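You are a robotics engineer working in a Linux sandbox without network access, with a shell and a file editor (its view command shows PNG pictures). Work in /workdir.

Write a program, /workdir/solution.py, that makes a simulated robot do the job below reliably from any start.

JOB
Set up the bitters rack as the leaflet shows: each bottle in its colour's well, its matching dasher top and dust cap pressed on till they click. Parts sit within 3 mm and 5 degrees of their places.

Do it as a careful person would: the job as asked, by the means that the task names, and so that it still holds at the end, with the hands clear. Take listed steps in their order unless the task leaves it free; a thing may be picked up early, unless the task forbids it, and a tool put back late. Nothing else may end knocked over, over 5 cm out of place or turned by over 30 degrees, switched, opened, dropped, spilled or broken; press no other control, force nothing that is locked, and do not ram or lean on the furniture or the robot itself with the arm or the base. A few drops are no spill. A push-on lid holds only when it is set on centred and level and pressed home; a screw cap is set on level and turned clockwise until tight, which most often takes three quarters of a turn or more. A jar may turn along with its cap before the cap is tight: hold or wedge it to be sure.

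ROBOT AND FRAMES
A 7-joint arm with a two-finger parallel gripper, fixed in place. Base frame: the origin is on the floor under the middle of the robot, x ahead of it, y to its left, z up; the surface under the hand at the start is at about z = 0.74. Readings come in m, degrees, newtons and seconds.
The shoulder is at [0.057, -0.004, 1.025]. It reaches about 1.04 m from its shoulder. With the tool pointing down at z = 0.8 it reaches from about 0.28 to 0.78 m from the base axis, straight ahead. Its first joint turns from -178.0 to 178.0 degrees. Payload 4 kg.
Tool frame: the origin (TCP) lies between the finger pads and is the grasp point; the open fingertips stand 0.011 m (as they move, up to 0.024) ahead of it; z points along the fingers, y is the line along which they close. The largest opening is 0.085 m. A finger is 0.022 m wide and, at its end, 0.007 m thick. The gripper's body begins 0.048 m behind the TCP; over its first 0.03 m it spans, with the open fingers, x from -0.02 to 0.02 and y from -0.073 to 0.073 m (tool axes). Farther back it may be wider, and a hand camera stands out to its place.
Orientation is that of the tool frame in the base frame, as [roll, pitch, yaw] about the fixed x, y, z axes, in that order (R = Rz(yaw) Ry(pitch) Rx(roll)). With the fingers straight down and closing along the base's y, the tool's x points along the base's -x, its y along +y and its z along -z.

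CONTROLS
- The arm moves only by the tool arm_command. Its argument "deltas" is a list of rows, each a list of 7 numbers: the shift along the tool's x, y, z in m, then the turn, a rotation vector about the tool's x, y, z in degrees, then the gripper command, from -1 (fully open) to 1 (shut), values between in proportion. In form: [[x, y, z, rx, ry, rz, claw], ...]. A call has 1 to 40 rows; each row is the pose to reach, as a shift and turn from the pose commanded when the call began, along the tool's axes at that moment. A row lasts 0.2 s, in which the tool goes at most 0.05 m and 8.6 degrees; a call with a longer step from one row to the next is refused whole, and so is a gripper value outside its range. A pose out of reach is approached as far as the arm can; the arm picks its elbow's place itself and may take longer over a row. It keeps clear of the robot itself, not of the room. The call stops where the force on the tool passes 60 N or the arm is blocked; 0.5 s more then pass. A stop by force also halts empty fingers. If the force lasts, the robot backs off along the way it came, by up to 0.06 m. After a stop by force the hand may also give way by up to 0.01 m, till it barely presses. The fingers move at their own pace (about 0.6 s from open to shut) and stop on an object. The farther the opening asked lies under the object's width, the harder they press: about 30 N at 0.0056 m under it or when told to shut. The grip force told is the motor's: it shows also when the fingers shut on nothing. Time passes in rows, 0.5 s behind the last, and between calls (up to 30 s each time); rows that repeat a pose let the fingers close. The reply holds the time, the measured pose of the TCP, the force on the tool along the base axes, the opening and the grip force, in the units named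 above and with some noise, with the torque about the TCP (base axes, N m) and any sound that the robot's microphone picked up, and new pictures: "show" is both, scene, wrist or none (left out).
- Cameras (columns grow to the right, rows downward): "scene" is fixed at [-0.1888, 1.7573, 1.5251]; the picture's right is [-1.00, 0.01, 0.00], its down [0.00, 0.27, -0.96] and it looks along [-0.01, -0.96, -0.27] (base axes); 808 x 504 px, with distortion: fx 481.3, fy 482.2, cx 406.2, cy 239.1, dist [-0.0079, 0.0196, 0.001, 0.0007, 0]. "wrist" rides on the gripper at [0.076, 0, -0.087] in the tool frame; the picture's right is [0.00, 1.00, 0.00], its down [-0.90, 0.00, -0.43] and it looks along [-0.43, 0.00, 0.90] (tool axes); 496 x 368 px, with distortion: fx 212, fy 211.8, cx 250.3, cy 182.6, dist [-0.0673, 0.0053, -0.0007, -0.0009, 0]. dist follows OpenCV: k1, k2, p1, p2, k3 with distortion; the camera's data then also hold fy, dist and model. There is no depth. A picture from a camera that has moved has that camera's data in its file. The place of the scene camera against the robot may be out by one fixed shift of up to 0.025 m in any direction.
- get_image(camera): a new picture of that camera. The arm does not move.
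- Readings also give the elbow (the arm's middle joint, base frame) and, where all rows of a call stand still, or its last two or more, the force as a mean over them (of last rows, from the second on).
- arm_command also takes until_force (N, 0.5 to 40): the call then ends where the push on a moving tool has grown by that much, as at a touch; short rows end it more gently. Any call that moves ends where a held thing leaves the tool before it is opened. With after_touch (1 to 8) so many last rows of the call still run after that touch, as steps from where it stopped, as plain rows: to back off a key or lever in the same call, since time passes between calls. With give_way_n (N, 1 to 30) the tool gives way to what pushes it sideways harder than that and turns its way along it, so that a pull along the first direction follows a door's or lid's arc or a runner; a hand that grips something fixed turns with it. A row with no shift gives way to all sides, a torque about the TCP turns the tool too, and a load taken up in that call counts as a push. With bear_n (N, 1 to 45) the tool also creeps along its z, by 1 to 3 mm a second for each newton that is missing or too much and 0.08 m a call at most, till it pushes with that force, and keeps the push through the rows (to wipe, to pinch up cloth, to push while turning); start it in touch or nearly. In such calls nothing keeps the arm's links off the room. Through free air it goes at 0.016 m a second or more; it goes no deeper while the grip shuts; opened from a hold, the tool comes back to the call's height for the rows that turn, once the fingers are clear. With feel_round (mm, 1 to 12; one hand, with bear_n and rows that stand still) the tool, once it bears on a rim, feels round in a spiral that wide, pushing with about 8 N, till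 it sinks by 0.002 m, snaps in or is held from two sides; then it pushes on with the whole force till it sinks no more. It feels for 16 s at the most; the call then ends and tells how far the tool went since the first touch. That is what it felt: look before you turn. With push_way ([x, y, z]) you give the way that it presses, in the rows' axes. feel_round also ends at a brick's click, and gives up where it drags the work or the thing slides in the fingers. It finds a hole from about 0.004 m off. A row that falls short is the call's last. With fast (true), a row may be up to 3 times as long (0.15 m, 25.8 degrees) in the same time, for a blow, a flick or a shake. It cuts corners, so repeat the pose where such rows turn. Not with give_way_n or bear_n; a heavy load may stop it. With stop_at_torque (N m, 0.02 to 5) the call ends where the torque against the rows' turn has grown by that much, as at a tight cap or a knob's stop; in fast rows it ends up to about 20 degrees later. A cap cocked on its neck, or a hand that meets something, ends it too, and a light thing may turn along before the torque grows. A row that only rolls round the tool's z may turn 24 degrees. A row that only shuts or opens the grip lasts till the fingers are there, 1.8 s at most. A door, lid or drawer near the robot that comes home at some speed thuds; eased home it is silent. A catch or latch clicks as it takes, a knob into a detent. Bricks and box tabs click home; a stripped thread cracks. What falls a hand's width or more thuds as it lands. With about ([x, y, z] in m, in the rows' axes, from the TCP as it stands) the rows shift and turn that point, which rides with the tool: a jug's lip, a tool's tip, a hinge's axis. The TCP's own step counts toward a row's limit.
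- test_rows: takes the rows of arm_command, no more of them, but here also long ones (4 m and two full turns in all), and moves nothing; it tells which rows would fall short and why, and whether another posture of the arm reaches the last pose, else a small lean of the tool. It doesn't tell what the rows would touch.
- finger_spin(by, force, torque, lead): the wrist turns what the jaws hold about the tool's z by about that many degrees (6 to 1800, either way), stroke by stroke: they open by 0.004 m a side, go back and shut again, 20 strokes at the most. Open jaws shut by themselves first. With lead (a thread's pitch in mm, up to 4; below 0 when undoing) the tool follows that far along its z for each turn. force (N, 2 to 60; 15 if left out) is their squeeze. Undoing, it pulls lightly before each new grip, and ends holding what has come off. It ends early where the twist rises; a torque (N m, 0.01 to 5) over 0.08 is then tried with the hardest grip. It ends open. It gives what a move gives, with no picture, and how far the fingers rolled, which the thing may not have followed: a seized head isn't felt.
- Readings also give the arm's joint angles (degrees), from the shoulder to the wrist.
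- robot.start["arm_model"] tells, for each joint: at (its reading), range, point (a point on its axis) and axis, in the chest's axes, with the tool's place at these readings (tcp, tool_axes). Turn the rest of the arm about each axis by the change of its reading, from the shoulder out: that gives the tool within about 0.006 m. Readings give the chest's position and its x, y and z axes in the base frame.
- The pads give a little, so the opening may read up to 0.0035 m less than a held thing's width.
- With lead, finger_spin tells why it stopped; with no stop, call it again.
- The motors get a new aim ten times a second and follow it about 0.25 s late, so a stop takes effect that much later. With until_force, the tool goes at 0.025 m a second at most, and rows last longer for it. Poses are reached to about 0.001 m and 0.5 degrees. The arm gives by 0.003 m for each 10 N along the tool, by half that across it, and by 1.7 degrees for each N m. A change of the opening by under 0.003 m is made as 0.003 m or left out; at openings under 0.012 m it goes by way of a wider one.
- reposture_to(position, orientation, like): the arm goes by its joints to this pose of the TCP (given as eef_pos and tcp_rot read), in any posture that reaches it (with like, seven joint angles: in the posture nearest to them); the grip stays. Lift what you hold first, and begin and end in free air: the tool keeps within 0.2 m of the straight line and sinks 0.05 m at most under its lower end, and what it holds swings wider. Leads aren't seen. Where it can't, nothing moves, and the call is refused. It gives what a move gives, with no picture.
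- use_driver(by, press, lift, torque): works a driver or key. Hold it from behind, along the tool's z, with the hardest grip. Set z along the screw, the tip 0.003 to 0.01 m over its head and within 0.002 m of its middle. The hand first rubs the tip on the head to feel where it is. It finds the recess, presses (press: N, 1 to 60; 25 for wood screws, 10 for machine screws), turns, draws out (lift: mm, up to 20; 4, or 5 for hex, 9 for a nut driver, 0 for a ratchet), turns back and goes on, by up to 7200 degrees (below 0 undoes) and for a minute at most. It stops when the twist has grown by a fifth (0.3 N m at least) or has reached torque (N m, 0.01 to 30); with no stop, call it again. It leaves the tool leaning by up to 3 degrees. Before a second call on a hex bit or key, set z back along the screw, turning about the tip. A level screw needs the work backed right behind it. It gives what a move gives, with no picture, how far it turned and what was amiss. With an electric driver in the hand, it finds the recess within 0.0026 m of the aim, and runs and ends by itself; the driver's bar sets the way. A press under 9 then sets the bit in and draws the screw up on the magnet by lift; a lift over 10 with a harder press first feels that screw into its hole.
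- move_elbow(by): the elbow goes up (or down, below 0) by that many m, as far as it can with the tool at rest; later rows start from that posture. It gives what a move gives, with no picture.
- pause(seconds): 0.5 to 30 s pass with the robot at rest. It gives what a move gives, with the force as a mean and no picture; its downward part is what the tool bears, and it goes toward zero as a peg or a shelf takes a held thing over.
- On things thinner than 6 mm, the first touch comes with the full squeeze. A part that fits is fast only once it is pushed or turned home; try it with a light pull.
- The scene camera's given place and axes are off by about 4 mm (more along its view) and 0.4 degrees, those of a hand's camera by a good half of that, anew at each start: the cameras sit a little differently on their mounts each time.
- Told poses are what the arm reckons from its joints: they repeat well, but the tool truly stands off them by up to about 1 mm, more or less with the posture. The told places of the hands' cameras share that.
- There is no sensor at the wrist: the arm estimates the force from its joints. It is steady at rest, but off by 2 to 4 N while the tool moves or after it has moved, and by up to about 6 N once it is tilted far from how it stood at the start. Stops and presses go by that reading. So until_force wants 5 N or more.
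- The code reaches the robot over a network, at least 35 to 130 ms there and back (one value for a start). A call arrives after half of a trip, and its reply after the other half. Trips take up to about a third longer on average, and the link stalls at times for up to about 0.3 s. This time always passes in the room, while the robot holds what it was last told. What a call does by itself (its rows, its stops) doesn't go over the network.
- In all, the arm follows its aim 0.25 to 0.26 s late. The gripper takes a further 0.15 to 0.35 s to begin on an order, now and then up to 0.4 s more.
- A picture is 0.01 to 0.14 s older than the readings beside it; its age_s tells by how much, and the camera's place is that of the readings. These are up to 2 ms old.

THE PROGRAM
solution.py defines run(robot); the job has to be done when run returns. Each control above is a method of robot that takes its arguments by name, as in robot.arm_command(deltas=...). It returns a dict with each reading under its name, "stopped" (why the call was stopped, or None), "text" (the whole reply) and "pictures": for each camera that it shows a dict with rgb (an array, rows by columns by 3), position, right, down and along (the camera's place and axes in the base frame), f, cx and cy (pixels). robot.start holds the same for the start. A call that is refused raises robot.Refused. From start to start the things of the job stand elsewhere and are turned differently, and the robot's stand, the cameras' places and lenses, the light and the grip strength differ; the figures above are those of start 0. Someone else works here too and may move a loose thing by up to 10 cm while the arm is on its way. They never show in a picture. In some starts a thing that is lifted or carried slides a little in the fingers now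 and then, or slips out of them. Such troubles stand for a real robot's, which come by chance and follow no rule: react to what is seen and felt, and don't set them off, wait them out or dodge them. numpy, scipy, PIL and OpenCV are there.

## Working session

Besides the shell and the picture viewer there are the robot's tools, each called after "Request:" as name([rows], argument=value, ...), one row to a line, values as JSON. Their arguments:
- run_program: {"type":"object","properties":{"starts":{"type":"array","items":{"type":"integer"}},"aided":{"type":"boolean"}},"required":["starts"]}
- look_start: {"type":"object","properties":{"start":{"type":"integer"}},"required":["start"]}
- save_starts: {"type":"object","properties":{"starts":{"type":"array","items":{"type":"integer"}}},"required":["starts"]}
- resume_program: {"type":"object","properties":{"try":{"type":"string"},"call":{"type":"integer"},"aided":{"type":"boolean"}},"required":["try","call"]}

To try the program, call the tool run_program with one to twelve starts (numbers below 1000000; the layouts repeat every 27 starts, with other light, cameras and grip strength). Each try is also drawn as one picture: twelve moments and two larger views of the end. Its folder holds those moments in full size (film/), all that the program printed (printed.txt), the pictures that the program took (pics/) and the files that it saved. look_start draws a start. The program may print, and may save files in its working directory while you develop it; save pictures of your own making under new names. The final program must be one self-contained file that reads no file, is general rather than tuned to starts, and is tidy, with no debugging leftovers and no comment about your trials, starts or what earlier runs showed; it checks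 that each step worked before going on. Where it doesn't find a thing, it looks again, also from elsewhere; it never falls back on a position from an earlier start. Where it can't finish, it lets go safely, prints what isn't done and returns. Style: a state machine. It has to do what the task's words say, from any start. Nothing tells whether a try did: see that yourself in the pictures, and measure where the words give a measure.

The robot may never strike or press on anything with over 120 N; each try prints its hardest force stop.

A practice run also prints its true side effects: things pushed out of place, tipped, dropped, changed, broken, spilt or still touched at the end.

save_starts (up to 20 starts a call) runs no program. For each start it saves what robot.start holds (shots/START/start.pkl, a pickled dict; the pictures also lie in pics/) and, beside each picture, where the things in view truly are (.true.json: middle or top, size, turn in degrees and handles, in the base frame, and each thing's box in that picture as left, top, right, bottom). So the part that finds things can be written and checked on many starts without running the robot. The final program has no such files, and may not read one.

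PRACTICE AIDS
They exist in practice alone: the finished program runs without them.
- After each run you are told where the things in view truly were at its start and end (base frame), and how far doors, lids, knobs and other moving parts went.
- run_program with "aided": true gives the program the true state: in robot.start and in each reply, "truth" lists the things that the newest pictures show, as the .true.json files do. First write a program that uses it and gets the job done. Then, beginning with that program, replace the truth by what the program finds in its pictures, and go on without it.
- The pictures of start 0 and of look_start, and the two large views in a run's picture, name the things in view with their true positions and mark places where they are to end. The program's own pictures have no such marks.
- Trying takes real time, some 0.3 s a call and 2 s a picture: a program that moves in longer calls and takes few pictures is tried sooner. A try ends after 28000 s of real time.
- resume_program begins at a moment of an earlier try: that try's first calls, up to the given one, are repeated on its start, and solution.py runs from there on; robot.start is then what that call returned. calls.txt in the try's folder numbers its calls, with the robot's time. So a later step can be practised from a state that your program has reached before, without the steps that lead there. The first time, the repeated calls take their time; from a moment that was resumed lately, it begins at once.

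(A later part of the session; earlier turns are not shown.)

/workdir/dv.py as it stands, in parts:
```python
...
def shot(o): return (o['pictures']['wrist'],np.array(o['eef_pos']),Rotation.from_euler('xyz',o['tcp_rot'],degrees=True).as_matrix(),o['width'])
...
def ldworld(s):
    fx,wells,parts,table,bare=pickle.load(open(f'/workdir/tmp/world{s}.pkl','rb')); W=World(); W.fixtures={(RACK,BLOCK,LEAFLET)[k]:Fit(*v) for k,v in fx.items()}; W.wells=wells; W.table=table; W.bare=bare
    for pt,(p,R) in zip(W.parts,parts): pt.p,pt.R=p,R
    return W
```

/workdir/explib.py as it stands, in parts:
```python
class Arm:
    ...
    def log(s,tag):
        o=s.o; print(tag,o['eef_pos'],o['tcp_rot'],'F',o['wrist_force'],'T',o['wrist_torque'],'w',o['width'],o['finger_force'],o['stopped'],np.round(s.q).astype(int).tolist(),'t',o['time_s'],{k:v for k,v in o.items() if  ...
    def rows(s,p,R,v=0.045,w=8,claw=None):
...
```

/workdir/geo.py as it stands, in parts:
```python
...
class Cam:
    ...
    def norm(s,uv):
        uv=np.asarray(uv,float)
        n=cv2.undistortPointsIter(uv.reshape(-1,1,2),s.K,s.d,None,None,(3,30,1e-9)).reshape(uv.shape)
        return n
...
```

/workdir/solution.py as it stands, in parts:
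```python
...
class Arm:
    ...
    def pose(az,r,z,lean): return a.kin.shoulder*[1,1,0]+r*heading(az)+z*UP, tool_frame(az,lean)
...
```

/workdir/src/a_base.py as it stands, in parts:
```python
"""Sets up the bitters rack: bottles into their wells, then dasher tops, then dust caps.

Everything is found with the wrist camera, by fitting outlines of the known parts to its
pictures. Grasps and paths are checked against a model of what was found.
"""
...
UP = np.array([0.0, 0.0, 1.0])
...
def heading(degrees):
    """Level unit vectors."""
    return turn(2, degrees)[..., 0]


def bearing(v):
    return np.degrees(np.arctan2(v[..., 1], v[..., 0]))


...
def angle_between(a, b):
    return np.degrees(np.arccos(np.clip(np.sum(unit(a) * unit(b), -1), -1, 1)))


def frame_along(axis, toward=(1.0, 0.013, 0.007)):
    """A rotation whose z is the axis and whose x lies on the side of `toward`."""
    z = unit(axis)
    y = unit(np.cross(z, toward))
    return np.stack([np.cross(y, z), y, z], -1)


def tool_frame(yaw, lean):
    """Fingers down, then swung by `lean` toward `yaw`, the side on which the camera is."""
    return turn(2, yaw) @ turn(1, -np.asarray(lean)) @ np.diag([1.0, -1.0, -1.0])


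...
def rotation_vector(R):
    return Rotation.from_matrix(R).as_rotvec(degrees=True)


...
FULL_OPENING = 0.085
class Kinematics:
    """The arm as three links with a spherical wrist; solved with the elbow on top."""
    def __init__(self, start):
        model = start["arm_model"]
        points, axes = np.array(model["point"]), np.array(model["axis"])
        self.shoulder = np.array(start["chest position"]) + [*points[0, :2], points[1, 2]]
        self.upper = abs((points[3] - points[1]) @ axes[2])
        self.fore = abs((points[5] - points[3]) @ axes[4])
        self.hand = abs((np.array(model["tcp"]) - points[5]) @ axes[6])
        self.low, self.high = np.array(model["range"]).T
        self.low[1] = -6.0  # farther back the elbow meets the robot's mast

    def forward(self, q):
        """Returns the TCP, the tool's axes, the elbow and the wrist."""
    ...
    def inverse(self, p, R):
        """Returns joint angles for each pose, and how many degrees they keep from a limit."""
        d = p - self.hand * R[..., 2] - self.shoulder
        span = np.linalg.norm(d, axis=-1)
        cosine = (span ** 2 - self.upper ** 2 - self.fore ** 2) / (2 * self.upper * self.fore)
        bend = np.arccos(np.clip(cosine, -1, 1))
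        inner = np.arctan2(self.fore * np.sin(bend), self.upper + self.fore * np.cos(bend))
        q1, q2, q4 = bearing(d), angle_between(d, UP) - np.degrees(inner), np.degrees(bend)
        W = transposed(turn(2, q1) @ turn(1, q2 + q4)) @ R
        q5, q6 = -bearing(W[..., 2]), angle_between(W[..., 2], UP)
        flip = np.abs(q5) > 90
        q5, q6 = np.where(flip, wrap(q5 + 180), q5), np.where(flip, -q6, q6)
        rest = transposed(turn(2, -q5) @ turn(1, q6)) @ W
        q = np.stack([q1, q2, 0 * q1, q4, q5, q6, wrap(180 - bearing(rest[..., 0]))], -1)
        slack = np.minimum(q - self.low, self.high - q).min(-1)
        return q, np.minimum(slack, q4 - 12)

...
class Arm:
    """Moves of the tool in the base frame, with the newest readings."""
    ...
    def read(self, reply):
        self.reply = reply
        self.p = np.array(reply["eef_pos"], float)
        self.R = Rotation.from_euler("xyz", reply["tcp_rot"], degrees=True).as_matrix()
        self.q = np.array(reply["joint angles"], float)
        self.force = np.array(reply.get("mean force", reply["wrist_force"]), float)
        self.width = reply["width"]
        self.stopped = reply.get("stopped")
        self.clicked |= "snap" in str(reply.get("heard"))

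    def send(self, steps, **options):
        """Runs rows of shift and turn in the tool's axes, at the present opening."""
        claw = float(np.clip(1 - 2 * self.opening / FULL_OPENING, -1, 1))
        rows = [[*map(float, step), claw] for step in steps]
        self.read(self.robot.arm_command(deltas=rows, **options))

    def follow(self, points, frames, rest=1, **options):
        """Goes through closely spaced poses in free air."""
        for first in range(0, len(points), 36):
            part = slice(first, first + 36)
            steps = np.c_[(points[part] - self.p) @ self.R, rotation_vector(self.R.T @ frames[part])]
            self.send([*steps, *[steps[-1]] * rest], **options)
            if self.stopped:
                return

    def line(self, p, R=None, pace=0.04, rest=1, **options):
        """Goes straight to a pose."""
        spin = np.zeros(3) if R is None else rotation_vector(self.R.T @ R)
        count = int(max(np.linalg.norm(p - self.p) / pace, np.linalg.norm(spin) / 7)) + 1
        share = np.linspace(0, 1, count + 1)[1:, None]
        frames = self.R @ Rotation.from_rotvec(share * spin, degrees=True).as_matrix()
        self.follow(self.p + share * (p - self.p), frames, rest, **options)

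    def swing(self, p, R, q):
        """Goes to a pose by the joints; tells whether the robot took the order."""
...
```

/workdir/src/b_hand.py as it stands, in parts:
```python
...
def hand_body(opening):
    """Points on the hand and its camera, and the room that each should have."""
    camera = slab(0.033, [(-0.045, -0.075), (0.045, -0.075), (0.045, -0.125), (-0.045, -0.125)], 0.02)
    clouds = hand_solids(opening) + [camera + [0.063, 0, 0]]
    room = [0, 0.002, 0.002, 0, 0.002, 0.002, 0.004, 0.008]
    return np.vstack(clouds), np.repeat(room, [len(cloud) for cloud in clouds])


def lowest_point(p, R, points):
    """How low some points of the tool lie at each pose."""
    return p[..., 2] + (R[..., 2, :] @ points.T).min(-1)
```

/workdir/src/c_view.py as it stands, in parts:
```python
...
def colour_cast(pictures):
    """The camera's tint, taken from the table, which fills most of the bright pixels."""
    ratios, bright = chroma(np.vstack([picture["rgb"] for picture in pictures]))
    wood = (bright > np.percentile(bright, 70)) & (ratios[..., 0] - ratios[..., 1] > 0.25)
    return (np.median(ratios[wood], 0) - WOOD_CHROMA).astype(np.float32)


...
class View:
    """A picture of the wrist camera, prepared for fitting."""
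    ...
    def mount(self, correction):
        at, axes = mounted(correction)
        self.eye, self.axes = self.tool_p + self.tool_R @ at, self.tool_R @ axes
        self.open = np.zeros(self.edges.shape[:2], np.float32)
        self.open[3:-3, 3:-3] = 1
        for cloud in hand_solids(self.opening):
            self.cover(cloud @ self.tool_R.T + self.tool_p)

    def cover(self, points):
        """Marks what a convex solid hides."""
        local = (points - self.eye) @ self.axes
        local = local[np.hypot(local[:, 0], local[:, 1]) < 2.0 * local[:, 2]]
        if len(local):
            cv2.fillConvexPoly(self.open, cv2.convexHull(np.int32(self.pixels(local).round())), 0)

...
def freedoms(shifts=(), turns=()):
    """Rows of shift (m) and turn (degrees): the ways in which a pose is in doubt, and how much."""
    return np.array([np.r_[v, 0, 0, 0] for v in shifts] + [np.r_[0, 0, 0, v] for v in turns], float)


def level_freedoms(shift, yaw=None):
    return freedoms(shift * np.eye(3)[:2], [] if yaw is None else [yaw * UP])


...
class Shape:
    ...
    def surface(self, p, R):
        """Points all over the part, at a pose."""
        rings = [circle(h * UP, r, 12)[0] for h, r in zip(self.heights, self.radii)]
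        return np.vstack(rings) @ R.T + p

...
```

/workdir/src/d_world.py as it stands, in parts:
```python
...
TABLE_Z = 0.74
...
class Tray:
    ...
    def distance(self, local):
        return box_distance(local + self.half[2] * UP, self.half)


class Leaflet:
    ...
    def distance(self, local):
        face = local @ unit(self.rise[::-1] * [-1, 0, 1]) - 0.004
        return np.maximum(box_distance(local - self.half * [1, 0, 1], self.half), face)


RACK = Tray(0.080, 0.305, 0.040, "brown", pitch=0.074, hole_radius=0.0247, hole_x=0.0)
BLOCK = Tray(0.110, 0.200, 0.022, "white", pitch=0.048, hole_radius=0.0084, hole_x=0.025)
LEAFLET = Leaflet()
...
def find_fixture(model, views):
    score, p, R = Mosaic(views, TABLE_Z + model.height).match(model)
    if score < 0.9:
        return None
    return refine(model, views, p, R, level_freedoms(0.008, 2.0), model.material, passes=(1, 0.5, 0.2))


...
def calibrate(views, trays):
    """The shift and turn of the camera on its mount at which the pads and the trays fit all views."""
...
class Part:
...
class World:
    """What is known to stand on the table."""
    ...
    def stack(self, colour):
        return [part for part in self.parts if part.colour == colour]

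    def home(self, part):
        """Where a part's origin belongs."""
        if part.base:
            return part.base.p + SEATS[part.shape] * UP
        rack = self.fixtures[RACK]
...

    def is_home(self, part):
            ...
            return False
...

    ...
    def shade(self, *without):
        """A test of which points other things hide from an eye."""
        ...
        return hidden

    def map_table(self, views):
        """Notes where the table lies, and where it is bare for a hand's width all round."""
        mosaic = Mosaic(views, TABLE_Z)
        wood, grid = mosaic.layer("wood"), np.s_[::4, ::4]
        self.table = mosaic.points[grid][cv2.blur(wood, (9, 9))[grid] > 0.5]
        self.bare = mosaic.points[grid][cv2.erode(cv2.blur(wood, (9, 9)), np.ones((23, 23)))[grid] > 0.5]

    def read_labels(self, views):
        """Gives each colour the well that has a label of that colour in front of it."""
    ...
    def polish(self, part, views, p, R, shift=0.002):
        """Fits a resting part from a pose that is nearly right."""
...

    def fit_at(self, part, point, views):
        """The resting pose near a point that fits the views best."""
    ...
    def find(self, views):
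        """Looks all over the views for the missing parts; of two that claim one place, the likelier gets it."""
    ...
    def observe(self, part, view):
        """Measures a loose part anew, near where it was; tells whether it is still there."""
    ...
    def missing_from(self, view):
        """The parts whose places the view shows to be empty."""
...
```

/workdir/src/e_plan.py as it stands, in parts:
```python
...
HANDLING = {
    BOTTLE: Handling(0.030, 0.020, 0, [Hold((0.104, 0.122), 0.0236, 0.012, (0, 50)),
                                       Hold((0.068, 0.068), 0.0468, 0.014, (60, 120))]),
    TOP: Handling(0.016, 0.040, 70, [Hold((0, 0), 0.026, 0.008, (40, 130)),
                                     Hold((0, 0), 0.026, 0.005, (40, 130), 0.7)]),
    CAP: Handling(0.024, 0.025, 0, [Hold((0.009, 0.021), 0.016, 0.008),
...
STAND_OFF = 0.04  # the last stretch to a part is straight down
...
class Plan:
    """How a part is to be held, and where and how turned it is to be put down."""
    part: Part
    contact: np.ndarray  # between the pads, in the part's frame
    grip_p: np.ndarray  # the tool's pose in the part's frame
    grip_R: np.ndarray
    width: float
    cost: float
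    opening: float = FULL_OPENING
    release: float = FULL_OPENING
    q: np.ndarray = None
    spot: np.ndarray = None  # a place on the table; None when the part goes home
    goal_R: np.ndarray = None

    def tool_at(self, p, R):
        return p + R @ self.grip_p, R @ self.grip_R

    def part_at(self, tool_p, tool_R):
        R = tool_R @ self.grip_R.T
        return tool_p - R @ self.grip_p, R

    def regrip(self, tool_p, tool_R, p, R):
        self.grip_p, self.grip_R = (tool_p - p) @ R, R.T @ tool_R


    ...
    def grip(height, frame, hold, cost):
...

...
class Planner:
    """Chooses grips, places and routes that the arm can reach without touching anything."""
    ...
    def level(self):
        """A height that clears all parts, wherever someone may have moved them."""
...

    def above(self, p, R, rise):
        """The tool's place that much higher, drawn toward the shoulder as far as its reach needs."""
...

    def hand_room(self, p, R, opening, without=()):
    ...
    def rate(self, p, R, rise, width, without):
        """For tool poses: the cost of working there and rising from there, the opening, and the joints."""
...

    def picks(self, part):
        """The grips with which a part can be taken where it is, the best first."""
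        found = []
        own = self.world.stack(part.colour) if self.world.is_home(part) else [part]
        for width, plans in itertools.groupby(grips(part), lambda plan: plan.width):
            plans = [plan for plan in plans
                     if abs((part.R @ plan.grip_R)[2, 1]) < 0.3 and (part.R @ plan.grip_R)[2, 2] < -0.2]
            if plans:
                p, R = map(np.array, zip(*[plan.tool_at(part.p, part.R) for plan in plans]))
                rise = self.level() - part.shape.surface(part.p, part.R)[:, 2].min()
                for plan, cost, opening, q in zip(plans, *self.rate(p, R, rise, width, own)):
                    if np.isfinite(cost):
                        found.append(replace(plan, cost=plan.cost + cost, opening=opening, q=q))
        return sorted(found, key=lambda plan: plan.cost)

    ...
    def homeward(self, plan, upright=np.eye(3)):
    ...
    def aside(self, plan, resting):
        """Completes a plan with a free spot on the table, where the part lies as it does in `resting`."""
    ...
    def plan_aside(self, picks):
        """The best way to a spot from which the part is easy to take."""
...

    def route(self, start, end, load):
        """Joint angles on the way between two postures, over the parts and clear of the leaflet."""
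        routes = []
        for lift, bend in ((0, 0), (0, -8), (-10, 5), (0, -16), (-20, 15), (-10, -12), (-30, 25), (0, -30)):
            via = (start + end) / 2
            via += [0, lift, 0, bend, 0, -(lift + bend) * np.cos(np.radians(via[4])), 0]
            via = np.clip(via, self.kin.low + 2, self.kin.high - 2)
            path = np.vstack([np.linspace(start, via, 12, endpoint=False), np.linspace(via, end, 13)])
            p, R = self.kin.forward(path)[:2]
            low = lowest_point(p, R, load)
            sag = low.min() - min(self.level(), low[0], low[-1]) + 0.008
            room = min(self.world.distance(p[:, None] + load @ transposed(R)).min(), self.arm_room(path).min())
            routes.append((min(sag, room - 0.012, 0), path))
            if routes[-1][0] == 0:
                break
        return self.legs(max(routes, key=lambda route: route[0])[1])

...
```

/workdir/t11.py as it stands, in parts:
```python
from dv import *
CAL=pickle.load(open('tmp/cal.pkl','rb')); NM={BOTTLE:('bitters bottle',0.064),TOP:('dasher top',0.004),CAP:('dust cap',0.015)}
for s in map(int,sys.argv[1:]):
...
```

```bash
cd /workdir; cat > src/f_job.py <<'E'

# ---------------------------------------------------------------------------- the job

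MOST_TRIES = 8
MOST_SEARCHES = 2
TOUCH = 7.0  # newtons
FIRM = 34.0
GIVE = 0.0007  # how far the arm gives for each newton


class State(Enum):
    SURVEY = auto()
    CHOOSE = auto()
    SEARCH = auto()
    APPROACH = auto()
    GRASP = auto()
    CARRY = auto()
    ALIGN = auto()
    INSERT = auto()
    CLICK = auto()
    RELEASE = auto()
    SET_DOWN = auto()
    RECOVER = auto()
    INSPECT = auto()
    FINISH = auto()
    DONE = auto()


class Job:
    """The state machine. Each state is a method of the same name that returns the next state."""

    def __init__(self, robot):
        self.arm, self.world = Arm(robot), World()
        self.planner = Planner(self.arm.kin, self.world)
        self.cast = self.correction = self.plan = None
        self.holding = False
        self.misses = 0
        self.inspections = 0

    def run(self):
        state = State.SURVEY
        while state is not State.DONE:
            state = self.step(state)

    def step(self, state):
        return getattr(self, state.name.lower())()

    # ------------------------------------------------------------------------ looking and moving

    def shoot(self):
        arm = self.arm
        arm.send([np.zeros(6)], show="wrist")
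        return arm.reply["pictures"]["wrist"], arm.p, arm.R, arm.width

    def look(self):
        view = View(self.shoot(), self.cast, self.correction)
        if self.holding:
            view.cover(self.plan.part.shape.surface(*self.held_pose()))
        return view

    def vantage(self, azimuth, radius):
        """A tool pose at which the camera looks straight down."""
        foot = self.arm.kin.shoulder * [1, 1, 0]
        return foot + radius * heading(azimuth) + (TABLE_Z + 0.29) * UP, tool_frame(azimuth, 28)

    def azimuth(self, p):
        return bearing(p - self.arm.kin.shoulder)

    def sweep(self, azimuths, radius):
        """Takes pictures along an arc round the shoulder, from its nearer end on."""
        azimuths = sorted(azimuths, reverse=bool(self.azimuth(self.arm.p) > np.mean(azimuths)))
        self.travel(*self.vantage(azimuths[0], max(radius, 0.44)))
        shots = []
        for azimuth in azimuths:
            self.arm.line(*self.vantage(azimuth, radius))
            shots.append(self.shoot())
        return shots

    def held_pose(self):
        return self.plan.part_at(self.arm.p, self.arm.R)

    def load(self):
        """Points on the hand and on what it holds, in the tool frame."""
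        points = hand_body(self.plan.width if self.holding else self.arm.opening)[0]
        if self.holding:
            points = np.vstack([points, self.plan.part.shape.surface(*self.plan.part_at(np.zeros(3), np.eye(3)))])
        return points

    def gripping(self):
        return abs(self.arm.width - self.plan.width) < 0.0045

    def aloft(self, p, R):
        """The place above a tool pose at which the hand and its load clear all parts."""
        return self.planner.above(p, R, max(self.planner.level() - lowest_point(p, R, self.load()), 0))

    def rise(self):
        arm = self.arm
        high = self.aloft(arm.p, arm.R)
        if high[2] - arm.p[2] > STAND_OFF and np.hypot(*(high - arm.p)[:2]) > 0.003:
            arm.line(arm.p + STAND_OFF * UP, pace=0.02, rest=0)
        if high[2] - arm.p[2] > 0.003:
            arm.line(high, pace=0.025)

    def travel(self, p, R):
        """Goes through the free air over the parts to a place above a pose; tells whether it got there."""
        arm = self.arm
        self.rise()
        p = self.aloft(p, R)
        q = arm.kin.inverse(p, R)[0]
        if np.abs(q - arm.q).max() > 25:
            for leg in self.planner.route(arm.q, q, self.load()):
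                if self.holding and not self.gripping():
                    return False
                if not arm.swing(*arm.kin.forward(leg)[:2], leg):
                    arm.line(*arm.kin.forward(leg)[:2])
        if self.holding and not self.gripping():
            return False
        arm.line(p, R, pace=0.03)
        return np.linalg.norm(arm.p - p) < 0.01

    def lower(self, p, R=None):
        """Goes to a pose slowly, until something is touched; returns how far above it the tool is."""
        self.arm.line(p, R, pace=0.005, until_force=TOUCH)
        return self.arm.p[2] - p[2]

    def nudge(self, up, **options):
        """Shifts the tool's aim up or down, also where a contact holds the tool back."""
        count = int(abs(up) / 0.004) + 1
        step = np.r_[up * UP @ self.arm.R, 0, 0, 0]
        self.arm.send([step * (i + 1) / count for i in range(count)] + [step] * 2, **options)

    def let_go(self, opening):
        self.arm.grip(opening)
        self.holding = False

    def notice(self, view):
        """Gives up the places of parts that the view shows to be gone; tells whether there were any."""
        gone = self.world.missing_from(view)
        for part in gone:
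            self.lose(part, part.p)
        return bool(gone)

    def lose(self, part, trace):
        """Marks a part as missing, with all that sat on it."""
        for other in self.world.parts:
            if other.base is part and other.done:
                self.lose(other, trace)
        part.lose(trace)

    # ------------------------------------------------------------------------ finding things

    def survey(self):
        """Finds the rack, the other fixtures and the parts, and how the camera sits on the hand."""
        world = self.world
        self.arm.grip(FULL_OPENING)
        shots, self.correction, rack = [], np.zeros(6), None
        for azimuths, radius in (([-85, -53, -21, 11, 43], 0.37), (range(-100, 101, 25), 0.52)):
            shots += self.sweep(azimuths, radius)
            self.cast = colour_cast([shot[0] for shot in shots])
            rack = find_fixture(RACK, [View(shot, self.cast, self.correction) for shot in shots])
            if rack:
                break
        else:
            return State.FINISH
        shots += self.sweep(self.azimuth(rack.p) + np.array([-44, -22, 0, 22, 44]), 0.56)
        views = [View(shot, self.cast, self.correction) for shot in shots]
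        world.fixtures = {model: fit for model in (RACK, BLOCK, LEAFLET) if (fit := find_fixture(model, views))}
        world.fixtures.setdefault(RACK, rack)
        trays = [(model, fit) for model, fit in world.fixtures.items() if model is not LEAFLET]
        self.correction = calibrate(views, trays)
        for view in views:
            view.mount(self.correction)
        for model in world.fixtures:
            world.refit(model, views)
        world.map_table(views)
        world.read_labels(views)
        if not world.wells:
            around = self.azimuth(rack.p) + np.array([-25, 0, 25])
            world.read_labels([View(shot, self.cast, self.correction) for shot in self.sweep(around, 0.42)])
        world.find(views)
        return State.CHOOSE if world.wells else State.FINISH

    def search(self):
        """Looks for a missing part: from where the hand is, round its last place, then all over."""
        world, part = self.world, self.sought()
        part.searches += 1
        self.rise()
        self.arm.grip(FULL_OPENING)
        centre = self.azimuth(world.fixtures[RACK].p)
        arcs = [(centre + np.arange(-55, 56, 22), radius) for radius in (0.64, 0.48, 0.37)]
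        if part.trace is not None:
            radius = np.clip(np.hypot(*(part.trace - self.arm.kin.shoulder)[:2]) - 0.06, 0.4, 0.66)
            arcs.insert(0, (self.azimuth(part.trace) + np.array([-12, 12]), radius))
        views = [self.look()]
        while True:
            for view in views:
                self.notice(view)
            world.find(views)
            if part.p is not None or not arcs:
                return State.CHOOSE
            views = [View(shot, self.cast, self.correction) for shot in self.sweep(*arcs.pop(0))]

    def due(self):
        """The parts of the leaflet's first step that is not finished and not given up."""
        for shape in (BOTTLE, TOP, CAP):
            parts = [part for part in self.world.parts if part.shape is shape and not part.done
                     and (part.base is None or part.base.done) and part.tries < MOST_TRIES
                     and (part.p is not None or part.searches < MOST_SEARCHES)]
            if parts:
                return parts
        return []

    def sought(self):
        """A missing part that is to be looked for now."""
        fresh = [part for part in self.world.parts if part.p is None and part.searches == 0]
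        due = self.due()
        return next(iter(fresh or (due if all(part.p is None for part in due) else [])), None)

    def choose(self):
        """Picks the next move: a part to its home, or a part out of the way."""
        if self.sought():
            return State.SEARCH
        due = [part for part in self.due() if part.p is not None]
        if not due:
            return State.INSPECT
        self.plan = self.planner.next_move(due)
        if self.plan is None:
            for part in due:
                part.tries = MOST_TRIES
            return State.CHOOSE
        self.plan.part.tries += 1
        return State.APPROACH

    # ------------------------------------------------------------------------ taking a part

    def approach(self):
        """Goes over the part in two steps, and measures it after each."""
        arm, plan, part = self.arm, self.plan, self.plan.part
        self.rise()
        arm.grip(plan.opening)
        if not self.travel(*plan.tool_at(part.p, part.R)):
            return State.CHOOSE
        for near in (False, True):
            p, R = plan.tool_at(part.p, part.R)
            if near:
                arm.line(p + STAND_OFF * UP, R, pace=0.025)
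            view = self.look()
            if not self.world.observe(part, view):
                self.lose(part, part.p)
            if self.notice(view) or part.p is None or not self.planner.still_free(plan, p, R):
                return State.CHOOSE
        return State.GRASP

    def grasp(self):
        """Goes down round the part and shuts the fingers."""
        arm, plan, part = self.arm, self.plan, self.plan.part
        p, R = plan.tool_at(part.p, part.R)
        arm.line(p + 0.75 * STAND_OFF * UP, R, pace=0.02, rest=0)
        if self.lower(p, R) > 0.004:
            return State.RECOVER
        if arm.stopped:
            self.nudge(TOUCH * GIVE + 0.001)
        arm.grip(0.0)
        if not self.gripping():
            return State.RECOVER
        off = (part.p + part.R @ plan.contact - arm.p) @ arm.R[:, 1]
        plan.regrip(arm.p, arm.R, part.p - off * arm.R[:, 1], part.R)
        at_home = self.world.is_home(part)
        self.holding, self.misses, plan.resting, part.p = True, 0, part.R, None
        return State.CLICK if at_home and plan.spot is None else State.CARRY

    def recover(self):
        """After a failed grasp or a slip: opens the hand and has the part looked for."""
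        self.let_go(self.plan.opening)
        self.lose(self.plan.part, self.arm.p)
        self.arm.pause(1.5)
        return State.CHOOSE

    # ------------------------------------------------------------------------ putting it in

    def hover(self):
        """Where the held part's origin waits over its home."""
        handling = HANDLING[self.plan.part.shape]
        return self.world.home(self.plan.part) + (handling.depth + handling.hover) * UP

    def carry(self):
        plan = self.plan
        there = self.travel(*plan.tool_at(self.hover() if plan.spot is None else plan.spot, plan.goal_R))
        if not self.gripping():
            return State.RECOVER
        return State.ALIGN if there and plan.spot is None else State.SET_DOWN

    def measure_grip(self, view):
        """Finds how the part lies between the fingers; tells whether it could."""
        arm, plan, part = self.arm, self.plan, self.plan.part
        p, R = self.held_pose()
        x, y, z = arm.R.T
        fits = []
        for slip in (1, 4):
            moves = freedoms([0.0015 * slip * x, 0.0004 * y, 0.0015 * slip * z],
                             [2.0 * slip * y, 0.5 * np.cross(y, R[:, 2])])
            fits.append(refine(part.shape, [view], p, R, moves, part.colour, pivot=p + R @ plan.contact,
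                               pull=0.004, passes=(1.0, 0.6, 0.2)))
        fit = fits[1] if fits[1].score > fits[0].score + 0.02 else fits[0]
        if fit.good:
            plan.regrip(arm.p, arm.R, fit.p, fit.R)
        return fit.good

    def measure_home(self, view):
        """Measures the well or the part that the held one goes onto; tells whether it is there."""
        part = self.plan.part
        view.cover(part.shape.surface(*self.held_pose()))
        if part.base is None:
            self.world.refit(RACK, [view])
            return True
        fit = self.world.polish(part.base, [view], part.base.p, np.eye(3), shift=0.001)
        if fit.edges > 0.25:
            part.base.p = fit.p
        return fit.edges > 0.25

    def align(self):
        """Brings the part upright over its home, by what the camera shows of both."""
        arm, plan = self.arm, self.plan
        for _ in range(3):
            arm.line(*plan.tool_at(self.hover(), plan.goal_R), pace=0.02)
            view = View(self.shoot(), self.cast, self.correction)
            if not self.gripping():
                return State.RECOVER
            if not self.measure_grip(view):
                return State.SET_DOWN
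            if not self.measure_home(view):
                self.lose(plan.part.base, plan.part.base.p)
                return State.SET_DOWN
            p, R = self.held_pose()
            plan.goal_R = frame_along(UP, R[:, 0])
            if angle_between(R[:, 2], UP) > 8:
                self.plan = self.planner.homeward(replace(plan, q=arm.q), plan.goal_R) or plan
                return State.SET_DOWN if self.plan is plan else State.CARRY
            if np.linalg.norm(p - self.hover()) < 0.004 and angle_between(R[:, 2], UP) < 4:
                break
        return State.INSERT

    def insert(self):
        """Lowers the part into its home until it rests, and checks the depth."""
        arm, plan, part = self.arm, self.plan, self.plan.part
        p, R = plan.tool_at(self.world.home(part), plan.goal_R)
        arm.line(p + (HANDLING[part.shape].depth + 0.008) * UP, R, pace=0.015)
        short = self.lower(p - 0.008 * UP, R) - 0.008
        if not self.gripping():
            return State.RECOVER
        if short < 0.006 and arm.stopped:
            return State.CLICK
        self.misses += 1
        self.nudge(0.015)
        arm.line(*plan.tool_at(self.hover(), plan.goal_R), pace=0.015)
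        return State.ALIGN if self.misses < 3 else State.SET_DOWN

    def click(self):
        """Presses a top or a cap down, by steps, until it clicks or bears a firm push."""
        arm, pressed = self.arm, 0.0
        arm.clicked = False
        while self.plan.part.base and not arm.clicked and arm.force[2] < FIRM and pressed < 0.036:
            self.nudge(-0.006)
            pressed += 0.006
        self.nudge(max(arm.force[2] - 3, 0) * GIVE)
        return State.RELEASE

    def release(self):
        """Lets go, and checks by a picture that the part sits in its home."""
        arm, part, world = self.arm, self.plan.part, self.world
        self.let_go(self.plan.release)
        part.p, part.R = world.home(part), np.eye(3)
        arm.line(arm.p + STAND_OFF * UP, pace=0.015)
        fit = world.polish(part, [self.look()], part.p, part.R, shift=0.001)
        if fit.edges > 0.25 and np.linalg.norm(fit.p - part.p) < 0.004:
            part.p, part.done = fit.p, part.base is None or arm.clicked
        else:
            self.lose(part, part.p)
        return State.CHOOSE

    def set_down(self):
        """Puts the held part on a free spot of the table, to be taken anew."""
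        arm, part = self.arm, self.plan.part
        if self.plan.spot is None:
            self.plan = self.planner.aside(replace(self.plan, q=arm.q), self.plan.resting) or self.plan
        if self.plan.spot is None:
            return State.FINISH
        p, R = self.plan.tool_at(self.plan.spot, self.plan.goal_R)
        if self.travel(p, R):
            arm.line(p + 0.025 * UP, R, pace=0.025)
            self.lower(p - 0.01 * UP, R)
            self.nudge(TOUCH * GIVE)
        if not self.gripping():
            return State.RECOVER
        middle = self.plan.spot + part.shape.coloured.mean() * self.plan.goal_R[:, 2]
        self.let_go(self.plan.release)
        arm.line(arm.p + STAND_OFF * UP, pace=0.015)
        fit = self.world.fit_at(part, middle, [self.look()])
        if fit.good:
            part.p, part.R = fit.p, fit.R
        else:
            self.lose(part, middle)
        return State.CHOOSE

    # ------------------------------------------------------------------------ the end

    def inspect(self):
        """Looks the rack over from the front, and goes back to work if something is amiss."""
        rack = self.world.fixtures[RACK]
        self.inspections += 1
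        radius = max(np.hypot(*(rack.p - self.arm.kin.shoulder)[:2]) - 0.12, 0.4)
        shots = self.sweep(self.azimuth(rack.p) + np.array([-8, 8]), radius)
        amiss = [self.notice(View(shot, self.cast, self.correction)) for shot in shots]
        return State.CHOOSE if any(amiss) and self.inspections < 3 else State.FINISH

    def finish(self):
        """Leaves the hand empty and clear, and tells what is not done."""
        if self.holding:
            self.lower(self.arm.p - 0.25 * UP)
            self.let_go(self.plan.opening)
        self.rise()
        left = [str(part) for part in self.world.parts if not part.done]
        print("Not done: " + ", ".join(left) if left else "The rack is set up.")
        return State.DONE


def run(robot):
    Job(robot).run()
E
python3 - <<'E'
f='/workdir/src/a_base.py'; s=open(f).read()
s=s.replace('''    def follow(self, points''','''    def grip(self, opening):
        if opening != self.opening or abs(self.width - opening) > 0.004:
            self.opening = opening
            self.send([np.zeros(6)])

    def pause(self, seconds):
        self.read(self.robot.pause(seconds=seconds))

    def follow(self, points''')
open(f,'w').write(s)
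f='/workdir/src/d_world.py'; s=open(f).read()
s=s.replace('''    def map_table(self''','''    def refit(self, model, views):
        old = self.fixtures[model]
        fit = refine(model, views, old.p, old.R, level_freedoms(0.0015, 0.3), model.material,
                     self.shade(model), pull=0.002)
        if fit.edges > 0.15:
            self.fixtures[model] = fit

    def map_table(self''')
open(f,'w').write(s)
f='/workdir/src/e_plan.py'; s=open(f).read()
s=s.replace("""    goal_R: np.ndarray = None
""","""    goal_R: np.ndarray = None
    resting: np.ndarray = None  # how the part lay before it was taken
""")
s=s.replace('''    def route(self''','''    def hemmed_in(self, part):
        """Tells whether a top will be out of the fingers' reach once the bottles stand in the rack."""
        rack = self.world.fixtures[RACK]
        if RACK.distance((part.p - rack.p) @ rack.R) > 0.08:
            return False
        later = copy.copy(self.world)
        later.parts = [replace(other, p=later.home(other), R=np.eye(3)) if other.shape is BOTTLE else other
                       for other in later.parts]
        picks = Planner(self.kin, later).picks(part)
        return not picks or picks[0].cost > 4

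    def next_move(self, due):
        """The best plan for one of the parts that are due, or for one that has to go aside first."""
        loose = [part for part in self.world.parts
                 if part.p is not None and not part.done and part not in due and part.tries < 2]
        if due[0].shape is BOTTLE:
            for part in loose:
                if self.hemmed_in(part) and (plan := self.plan_aside(self.picks(part))):
                    return plan
        plans = [plan for part in due if (plan := self.plan(part))]
        if plans:
            return min(plans, key=lambda plan: plan.cost + plan.part.tries)
        for part in loose:
            if any(np.linalg.norm(part.p - other.p) < 0.1 for other in due):
                if plan := self.plan_aside(self.picks(part)):
                    return plan
        return None

    def still_free(self, plan, p, R):
        """Tells whether a grasp that was planned at a pose holds for the part's newest pose."""
        now_p, now_R = plan.tool_at(plan.part.p, plan.part.R)
        if np.linalg.norm(now_p - p) > 0.012 or np.linalg.norm(rotation_vector(R.T @ now_R)) > 12:
            return False
        return self.hand_room(now_p[None], now_R[None], plan.opening, self.own(plan.part))[0] > 0

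    def route(self''')
s=s.replace('''        own = self.world.stack(part.colour) if self.world.is_home(part) else [part]
''','').replace("self.rate(p, R, rise, width, own)):","self.rate(p, R, rise, width, self.own(part))):")
s=s.replace('''    def picks(self, part):''','''    def own(self, part):
        """The things that the fingers may come close to when they take a part."""
        return [part, part.base] if self.world.is_home(part) else [part]

    def picks(self, part):''')
open(f,'w').write(s)
E
cat > devlog.py <<'E'


# ======================= development logging (not part of the final program)
import pickle as _pk, time as _tm, traceback as _tb
_L=open('log.txt','w'); _SH=[]; _ST={'state':None}
def _log(*a): print(*a,file=_L); _L.flush()
def _r(v,n=4): return None if v is None else np.round(v,n).tolist()
_NM={'bottle':('bitters bottle',0.064),'dasher top':('dasher top',0.004),'dust cap':('dust cap',0.015)}
def _err(job,shape,p,R):
    T=[t for t in _ST.get('truth') or [] if t['name']==_NM[shape.name][0]]
    if not T: return ''
    c=p+_NM[shape.name][1]*R[:,2]; t=min(T,key=lambda t:np.linalg.norm(c-t['centre']))
    return f"err{_r((c-t['centre'])*1e3,1)} tilt {angle_between(R[:,2],UP):.1f}/{t['tilt']}"
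_read=Arm.read
def _read2(self,reply):
    _read(self,reply)
    if reply.get('truth'): _ST['truth']=reply['truth']
    _ST['n']=_ST.get('n',-1)+1
    extra={k:v for k,v in reply.items() if k not in('stopped','text','time_s','eef_pos','tcp_rot','wrist_force','mean force','wrist_torque','width','finger_force','joint angles','elbow','chest position','chest axes','pictures','arm_model','truth') and not k.startswith('joints allow')}
    _log(f"    #{_ST['n']} t{reply['time_s']} p{_r(self.p)} w{self.width} F{_r(self.force,1)} q{np.round(self.q).astype(int).tolist()}",self.stopped or '',extra or '')
Arm.read=_read2
_swing=Arm.swing
def _swing2(self,p,R,q):
    ok=_swing(self,p,R,q)
    if not ok: _log('  SWING REFUSED',_r(q,0)); _ST['n']+=1
    return ok
Arm.swing=_swing2
_shoot=Job.shoot
def _shoot2(self):
    s=_shoot(self); pic=dict(s[0]); pic['rgb']=cv2.imencode('.png',pic['rgb'])[1]
    pl=self.plan
    _SH.append(dict(n=_ST['n'],state=_ST['state'],shot=(pic,*s[1:]),truth=self.arm.reply.get('truth'),cast=self.cast,cor=self.correction,holding=self.holding,
       parts=[(p.p,p.R,p.done) for p in self.world.parts],fix={(RACK,BLOCK,LEAFLET).index(m):(f.p,f.R) for m,f in self.world.fixtures.items()},wells=self.world.wells,
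       plan=pl and (self.world.parts.index(pl.part),pl.contact,pl.grip_p,pl.grip_R,pl.width)))
    _log(f'  shot {len(_SH)-1}'); return s
Job.shoot=_shoot2
_refine=refine
def refine(model,views,p,R,moves,material,hidden=None,pivot=None,pull=0.0,passes=(1.0,0.3),rounds=8):
    f=_refine(model,views,p,R,moves,material,hidden,pivot,pull,passes,rounds)
    if _ST['state'] in('ALIGN','RELEASE','INSPECT'):
        _log(f"  fit {getattr(model,'name','tray')} d{_r((f.p-p)*1e3,1)} a{angle_between(f.R[:,2],R[:,2]):.1f} e{f.edges:.2f} m{f.material:.2f} s{f.seen:.2f}",_err(None,model,f.p,f.R) if hasattr(model,'name') else '')
    return f
_obs=World.observe
def _obs2(self,part,view):
    p,R=part.p,part.R; ok=_obs(self,part,view); _log(f"  observe {ok} d{_r((part.p-p)*1e3,1)} a{angle_between(part.axis,R[:,2]):.1f}",_err(None,part.shape,part.p,part.R)); return ok
World.observe=_obs2
_lose=Part.lose
def _lose2(self,trace): _log('  LOSE',self,_r(trace,3)); _ST['ev'].append(f"lose {self} in {_ST['state']}"); _lose(self,trace)
Part.lose=_lose2; _ST['ev']=[]
_step=Job.step
def _step2(self,state):
    _ST['state']=state.name; t0=_tm.process_time(); pl=self.plan
    _log(f"{state.name} {pl.part if pl and state.name not in('CHOOSE','SEARCH') else ''}")
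    nxt=_step(self,state); pl=self.plan
    if state.name in('SURVEY','SEARCH'):
        _log('  cor',_r(self.correction),self.world.wells,{type(m).__name__:(_r(f.p,3),round(float(bearing(f.R[:,0])),1)) for m,f in self.world.fixtures.items()})
        for p in self.world.parts: _log('  ',p,_r(p.p,3),None if p.p is None else _r(p.axis,2))
    if nxt.name=='APPROACH':
        _log(f"  plan {pl.part} cost {pl.cost:.1f} beta {np.degrees(np.arctan2(pl.grip_R[2,0],-pl.grip_R[2,2])):.0f} open {pl.opening:.3f} spot {_r(pl.spot,3)}")
        if pl.spot is not None: _ST['ev'].append(f'aside {pl.part}')
    ok={'SURVEY':'CHOOSE','CHOOSE':'APPROACH INSPECT','APPROACH':'GRASP','GRASP':'CARRY','CARRY':'ALIGN','ALIGN':'INSERT','INSERT':'CLICK','CLICK':'RELEASE','RELEASE':'CHOOSE','INSPECT':'FINISH','FINISH':'DONE','SEARCH':'CHOOSE','RECOVER':'CHOOSE','SET_DOWN':'CHOOSE'}
    if nxt.name not in ok.get(state.name,''): _ST['ev'].append(f"{state.name}>{nxt.name}@{_ST['n']}")
    if state.name=='RELEASE' and not pl.part.done: _ST['ev'].append(f"notdone {pl.part}@{_ST['n']}")
    _log(f"  cpu {_tm.process_time()-t0:.1f}")
    return nxt
Job.step=_step2
_run=run
def run(robot):
    try: _run(robot)
    except Exception: print(_tb.format_exc()[-900:])
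    finally:
        _pk.dump((_SH,{k:v for k,v in robot.start.items() if k not in('pictures',)}),open('shots.pkl','wb')); print(f"cpu {_tm.process_time():.0f}",'; '.join(_ST['ev'])[:700])
E
cat > mk.sh <<'E'
cd /workdir; cat src/*.py devlog.py > solution.py; python3 -c "import ast;ast.parse(open('solution.py').read())"
E
sh mk.sh
cat > t12.py <<'E'
from dv import *
for s in map(int,sys.argv[1:]):
    W=ldworld(s); d=pickle.load(open(f'shots/{s}/start.pkl','rb')); P=Planner(Kinematics(d),W); out=[]; t0=time.time()
    for sh in (BOTTLE,TOP,CAP):
        due=[p for p in W.parts if p.shape is sh and p.p is not None and (not p.base or p.base.done)]
        while due:
            pl=P.next_move(due)
            if not pl: out.append('STUCK '+str([str(p) for p in due])); break
            pt=pl.part; beta=np.degrees(np.arctan2(pl.grip_R[2,0],-pl.grip_R[2,2])); pt.tries+=1
            if pl.cost>3: out.append(f"{pt} c{pl.cost:.1f} b{beta:.0f} o{pl.opening*1e3:.0f}"+(' ASIDE'+str(pl.spot.round(2)) if pl.spot is not None else ''))
            if pl.spot is not None:
                pt.p=pl.spot; pt.R=pl.goal_R
                if pt.tries>2: due.remove(pt)
            else: pt.p,pt.R,pt.done=W.home(pt),np.eye(3),True; due.remove(pt)
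    print(s,round(time.time()-t0),' | '.join(out))
E
python3 t12.py 6 15 2
```

```text
6 14 yellow dasher top c7.2 b-90 o76 ASIDE[0.52 0.1  0.75] | STUCK ['orange dasher top']
15 13 green dasher top c5.4 b-60 o40
2 15 green dasher top c4.6 b80 o34 ASIDE[ 0.52 -0.1   0.75]
```

```bash
cd /workdir; cat > q.py <<'E'
from dv import *
s=6; W=ldworld(s); d=pickle.load(open(f'shots/{s}/start.pkl','rb')); P=Planner(Kinematics(d),W)
for p in W.parts: print(p,p.p,p.axis)
print([(f.p,bearing(f.R[:,0])) for f in W.fixtures.values()])
pt=W.stack('orange')[1]; print(len(P.picks(pt)),P.hemmed_in(pt))
for p in W.parts:
    if p.shape is BOTTLE: p.p=W.home(p); p.done=True
pk=P.picks(pt); print(len(pk))
E
python3 q.py
```

```text
purple bottle [0.632  0.4853 0.74  ] [0. 0. 1.]
purple dasher top [ 0.5771 -0.4272  0.753 ] [ 0.9558 -0.2939  0.    ]
purple dust cap [ 0.465  -0.1625  0.762 ] [0. 0. 1.]
yellow bottle [0.8014 0.1982 0.74  ] [0. 0. 1.]
yellow dasher top [ 0.6591 -0.1555  0.753 ] [-0.9633  0.2683  0.    ]
yellow dust cap [ 0.4914 -0.3029  0.762 ] [0. 0. 1.]
green bottle [0.5061 0.2068 0.74  ] [0. 0. 1.]
green dasher top [ 0.4756 -0.3926  0.753 ] [0.983  0.1835 0.    ]
green dust cap [ 0.4827 -0.2559  0.762 ] [0. 0. 1.]
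orange bottle [0.4251 0.0919 0.74  ] [0. 0. 1.]
orange dasher top [ 0.6211 -0.0215  0.7543] [0.3262 0.8533 0.4067]
orange dust cap [ 0.4741 -0.2094  0.762 ] [0. 0. 1.]
[(array([0.6799, 0.0115, 0.78  ]), np.float64(0.09546412738499561)), (array([ 0.5074, -0.2267,  0.762 ]), np.float64(10.408171708400264)), (array([ 0.7757, -0.3131,  0.74  ]), np.float64(-9.603344964427942))]
0 True
0
```

Request:
run_program(starts=[34], aided=true)

```text
start 34: the program ran to its end; ended at 728 s after 370 calls; force stops 0; side effects: none; picture: runs/011_start34/film.png
truly, at the start (base frame, m): bitters bottle middle [0.581, 0.084, 0.804], turned -101.0 degrees; bitters bottle middle [0.583, 0.195, 0.804], turned -167.0 degrees; bitters bottle middle [0.401, -0.152, 0.804], turned -18.0 degrees; bitters bottle middle [0.379, -0.057, 0.804], turned 163.0 degrees; dasher top middle [0.745, -0.077, 0.756], turned -95.0 degrees; dust cap middle [0.576, -0.463, 0.777], turned -101.0 degrees; dasher top middle [0.509, -0.333, 0.753], turned 20.0 degrees; dust cap middle [0.567, -0.51, 0.777], turned -101.0 degrees; dasher top middle [0.652, -0.351, 0.753], turned 44.0 degrees; dust cap middle [0.558, -0.557, 0.777], turned -101.0 degrees; dasher top middle [0.346, -0.539, 0.753], turned -171.0 degrees; dust cap middle [0.585, -0.415, 0.777], turned -101.0 degrees
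truly, at the end (base frame, m): bitters bottle middle [0.629, -0.03, 0.814], turned -101.0 degrees; bitters bottle middle [0.629, -0.104, 0.814], turned 134.0 degrees; bitters bottle middle [0.63, -0.178, 0.814], turned -17.0 degrees; bitters bottle middle [0.63, -0.251, 0.814], turned 103.0 degrees; dasher top middle [0.63, -0.03, 0.889], turned 121.0 degrees; dust cap middle [0.576, -0.463, 0.777], turned -101.0 degrees; dasher top middle [0.629, -0.104, 0.888], turned -165.0 degrees; dust cap middle [0.567, -0.51, 0.777], turned -101.0 degrees; dasher top middle [0.63, -0.178, 0.888], turned -123.0 degrees; dust cap middle [0.558, -0.557, 0.777], turned -101.0 degrees; dasher top middle [0.63, -0.251, 0.888], turned -120.0 degrees; dust cap middle [0.585, -0.415, 0.777], turned -101.0 degrees
Not done: purple dust cap, yellow dust cap, green dust cap, orange dasher top, orange dust cap
cpu 155 CHOOSE>SEARCH@24; INSERT>ALIGN@204; INSERT>ALIGN@210; INSERT>SET_DOWN@216; lose yellow bottle in ALIGN; ALIGN>SET_DOWN@242; CHOOSE>SEARCH@253; GRASP>CLICK@265; INSERT>ALIGN@289; INSERT>ALIGN@295; INSERT>SET_DOWN@301; INSERT>ALIGN@355; INSERT>ALIGN@361; INSERT>SET_DOWN@367; SET_DOWN>FINISH@367
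```

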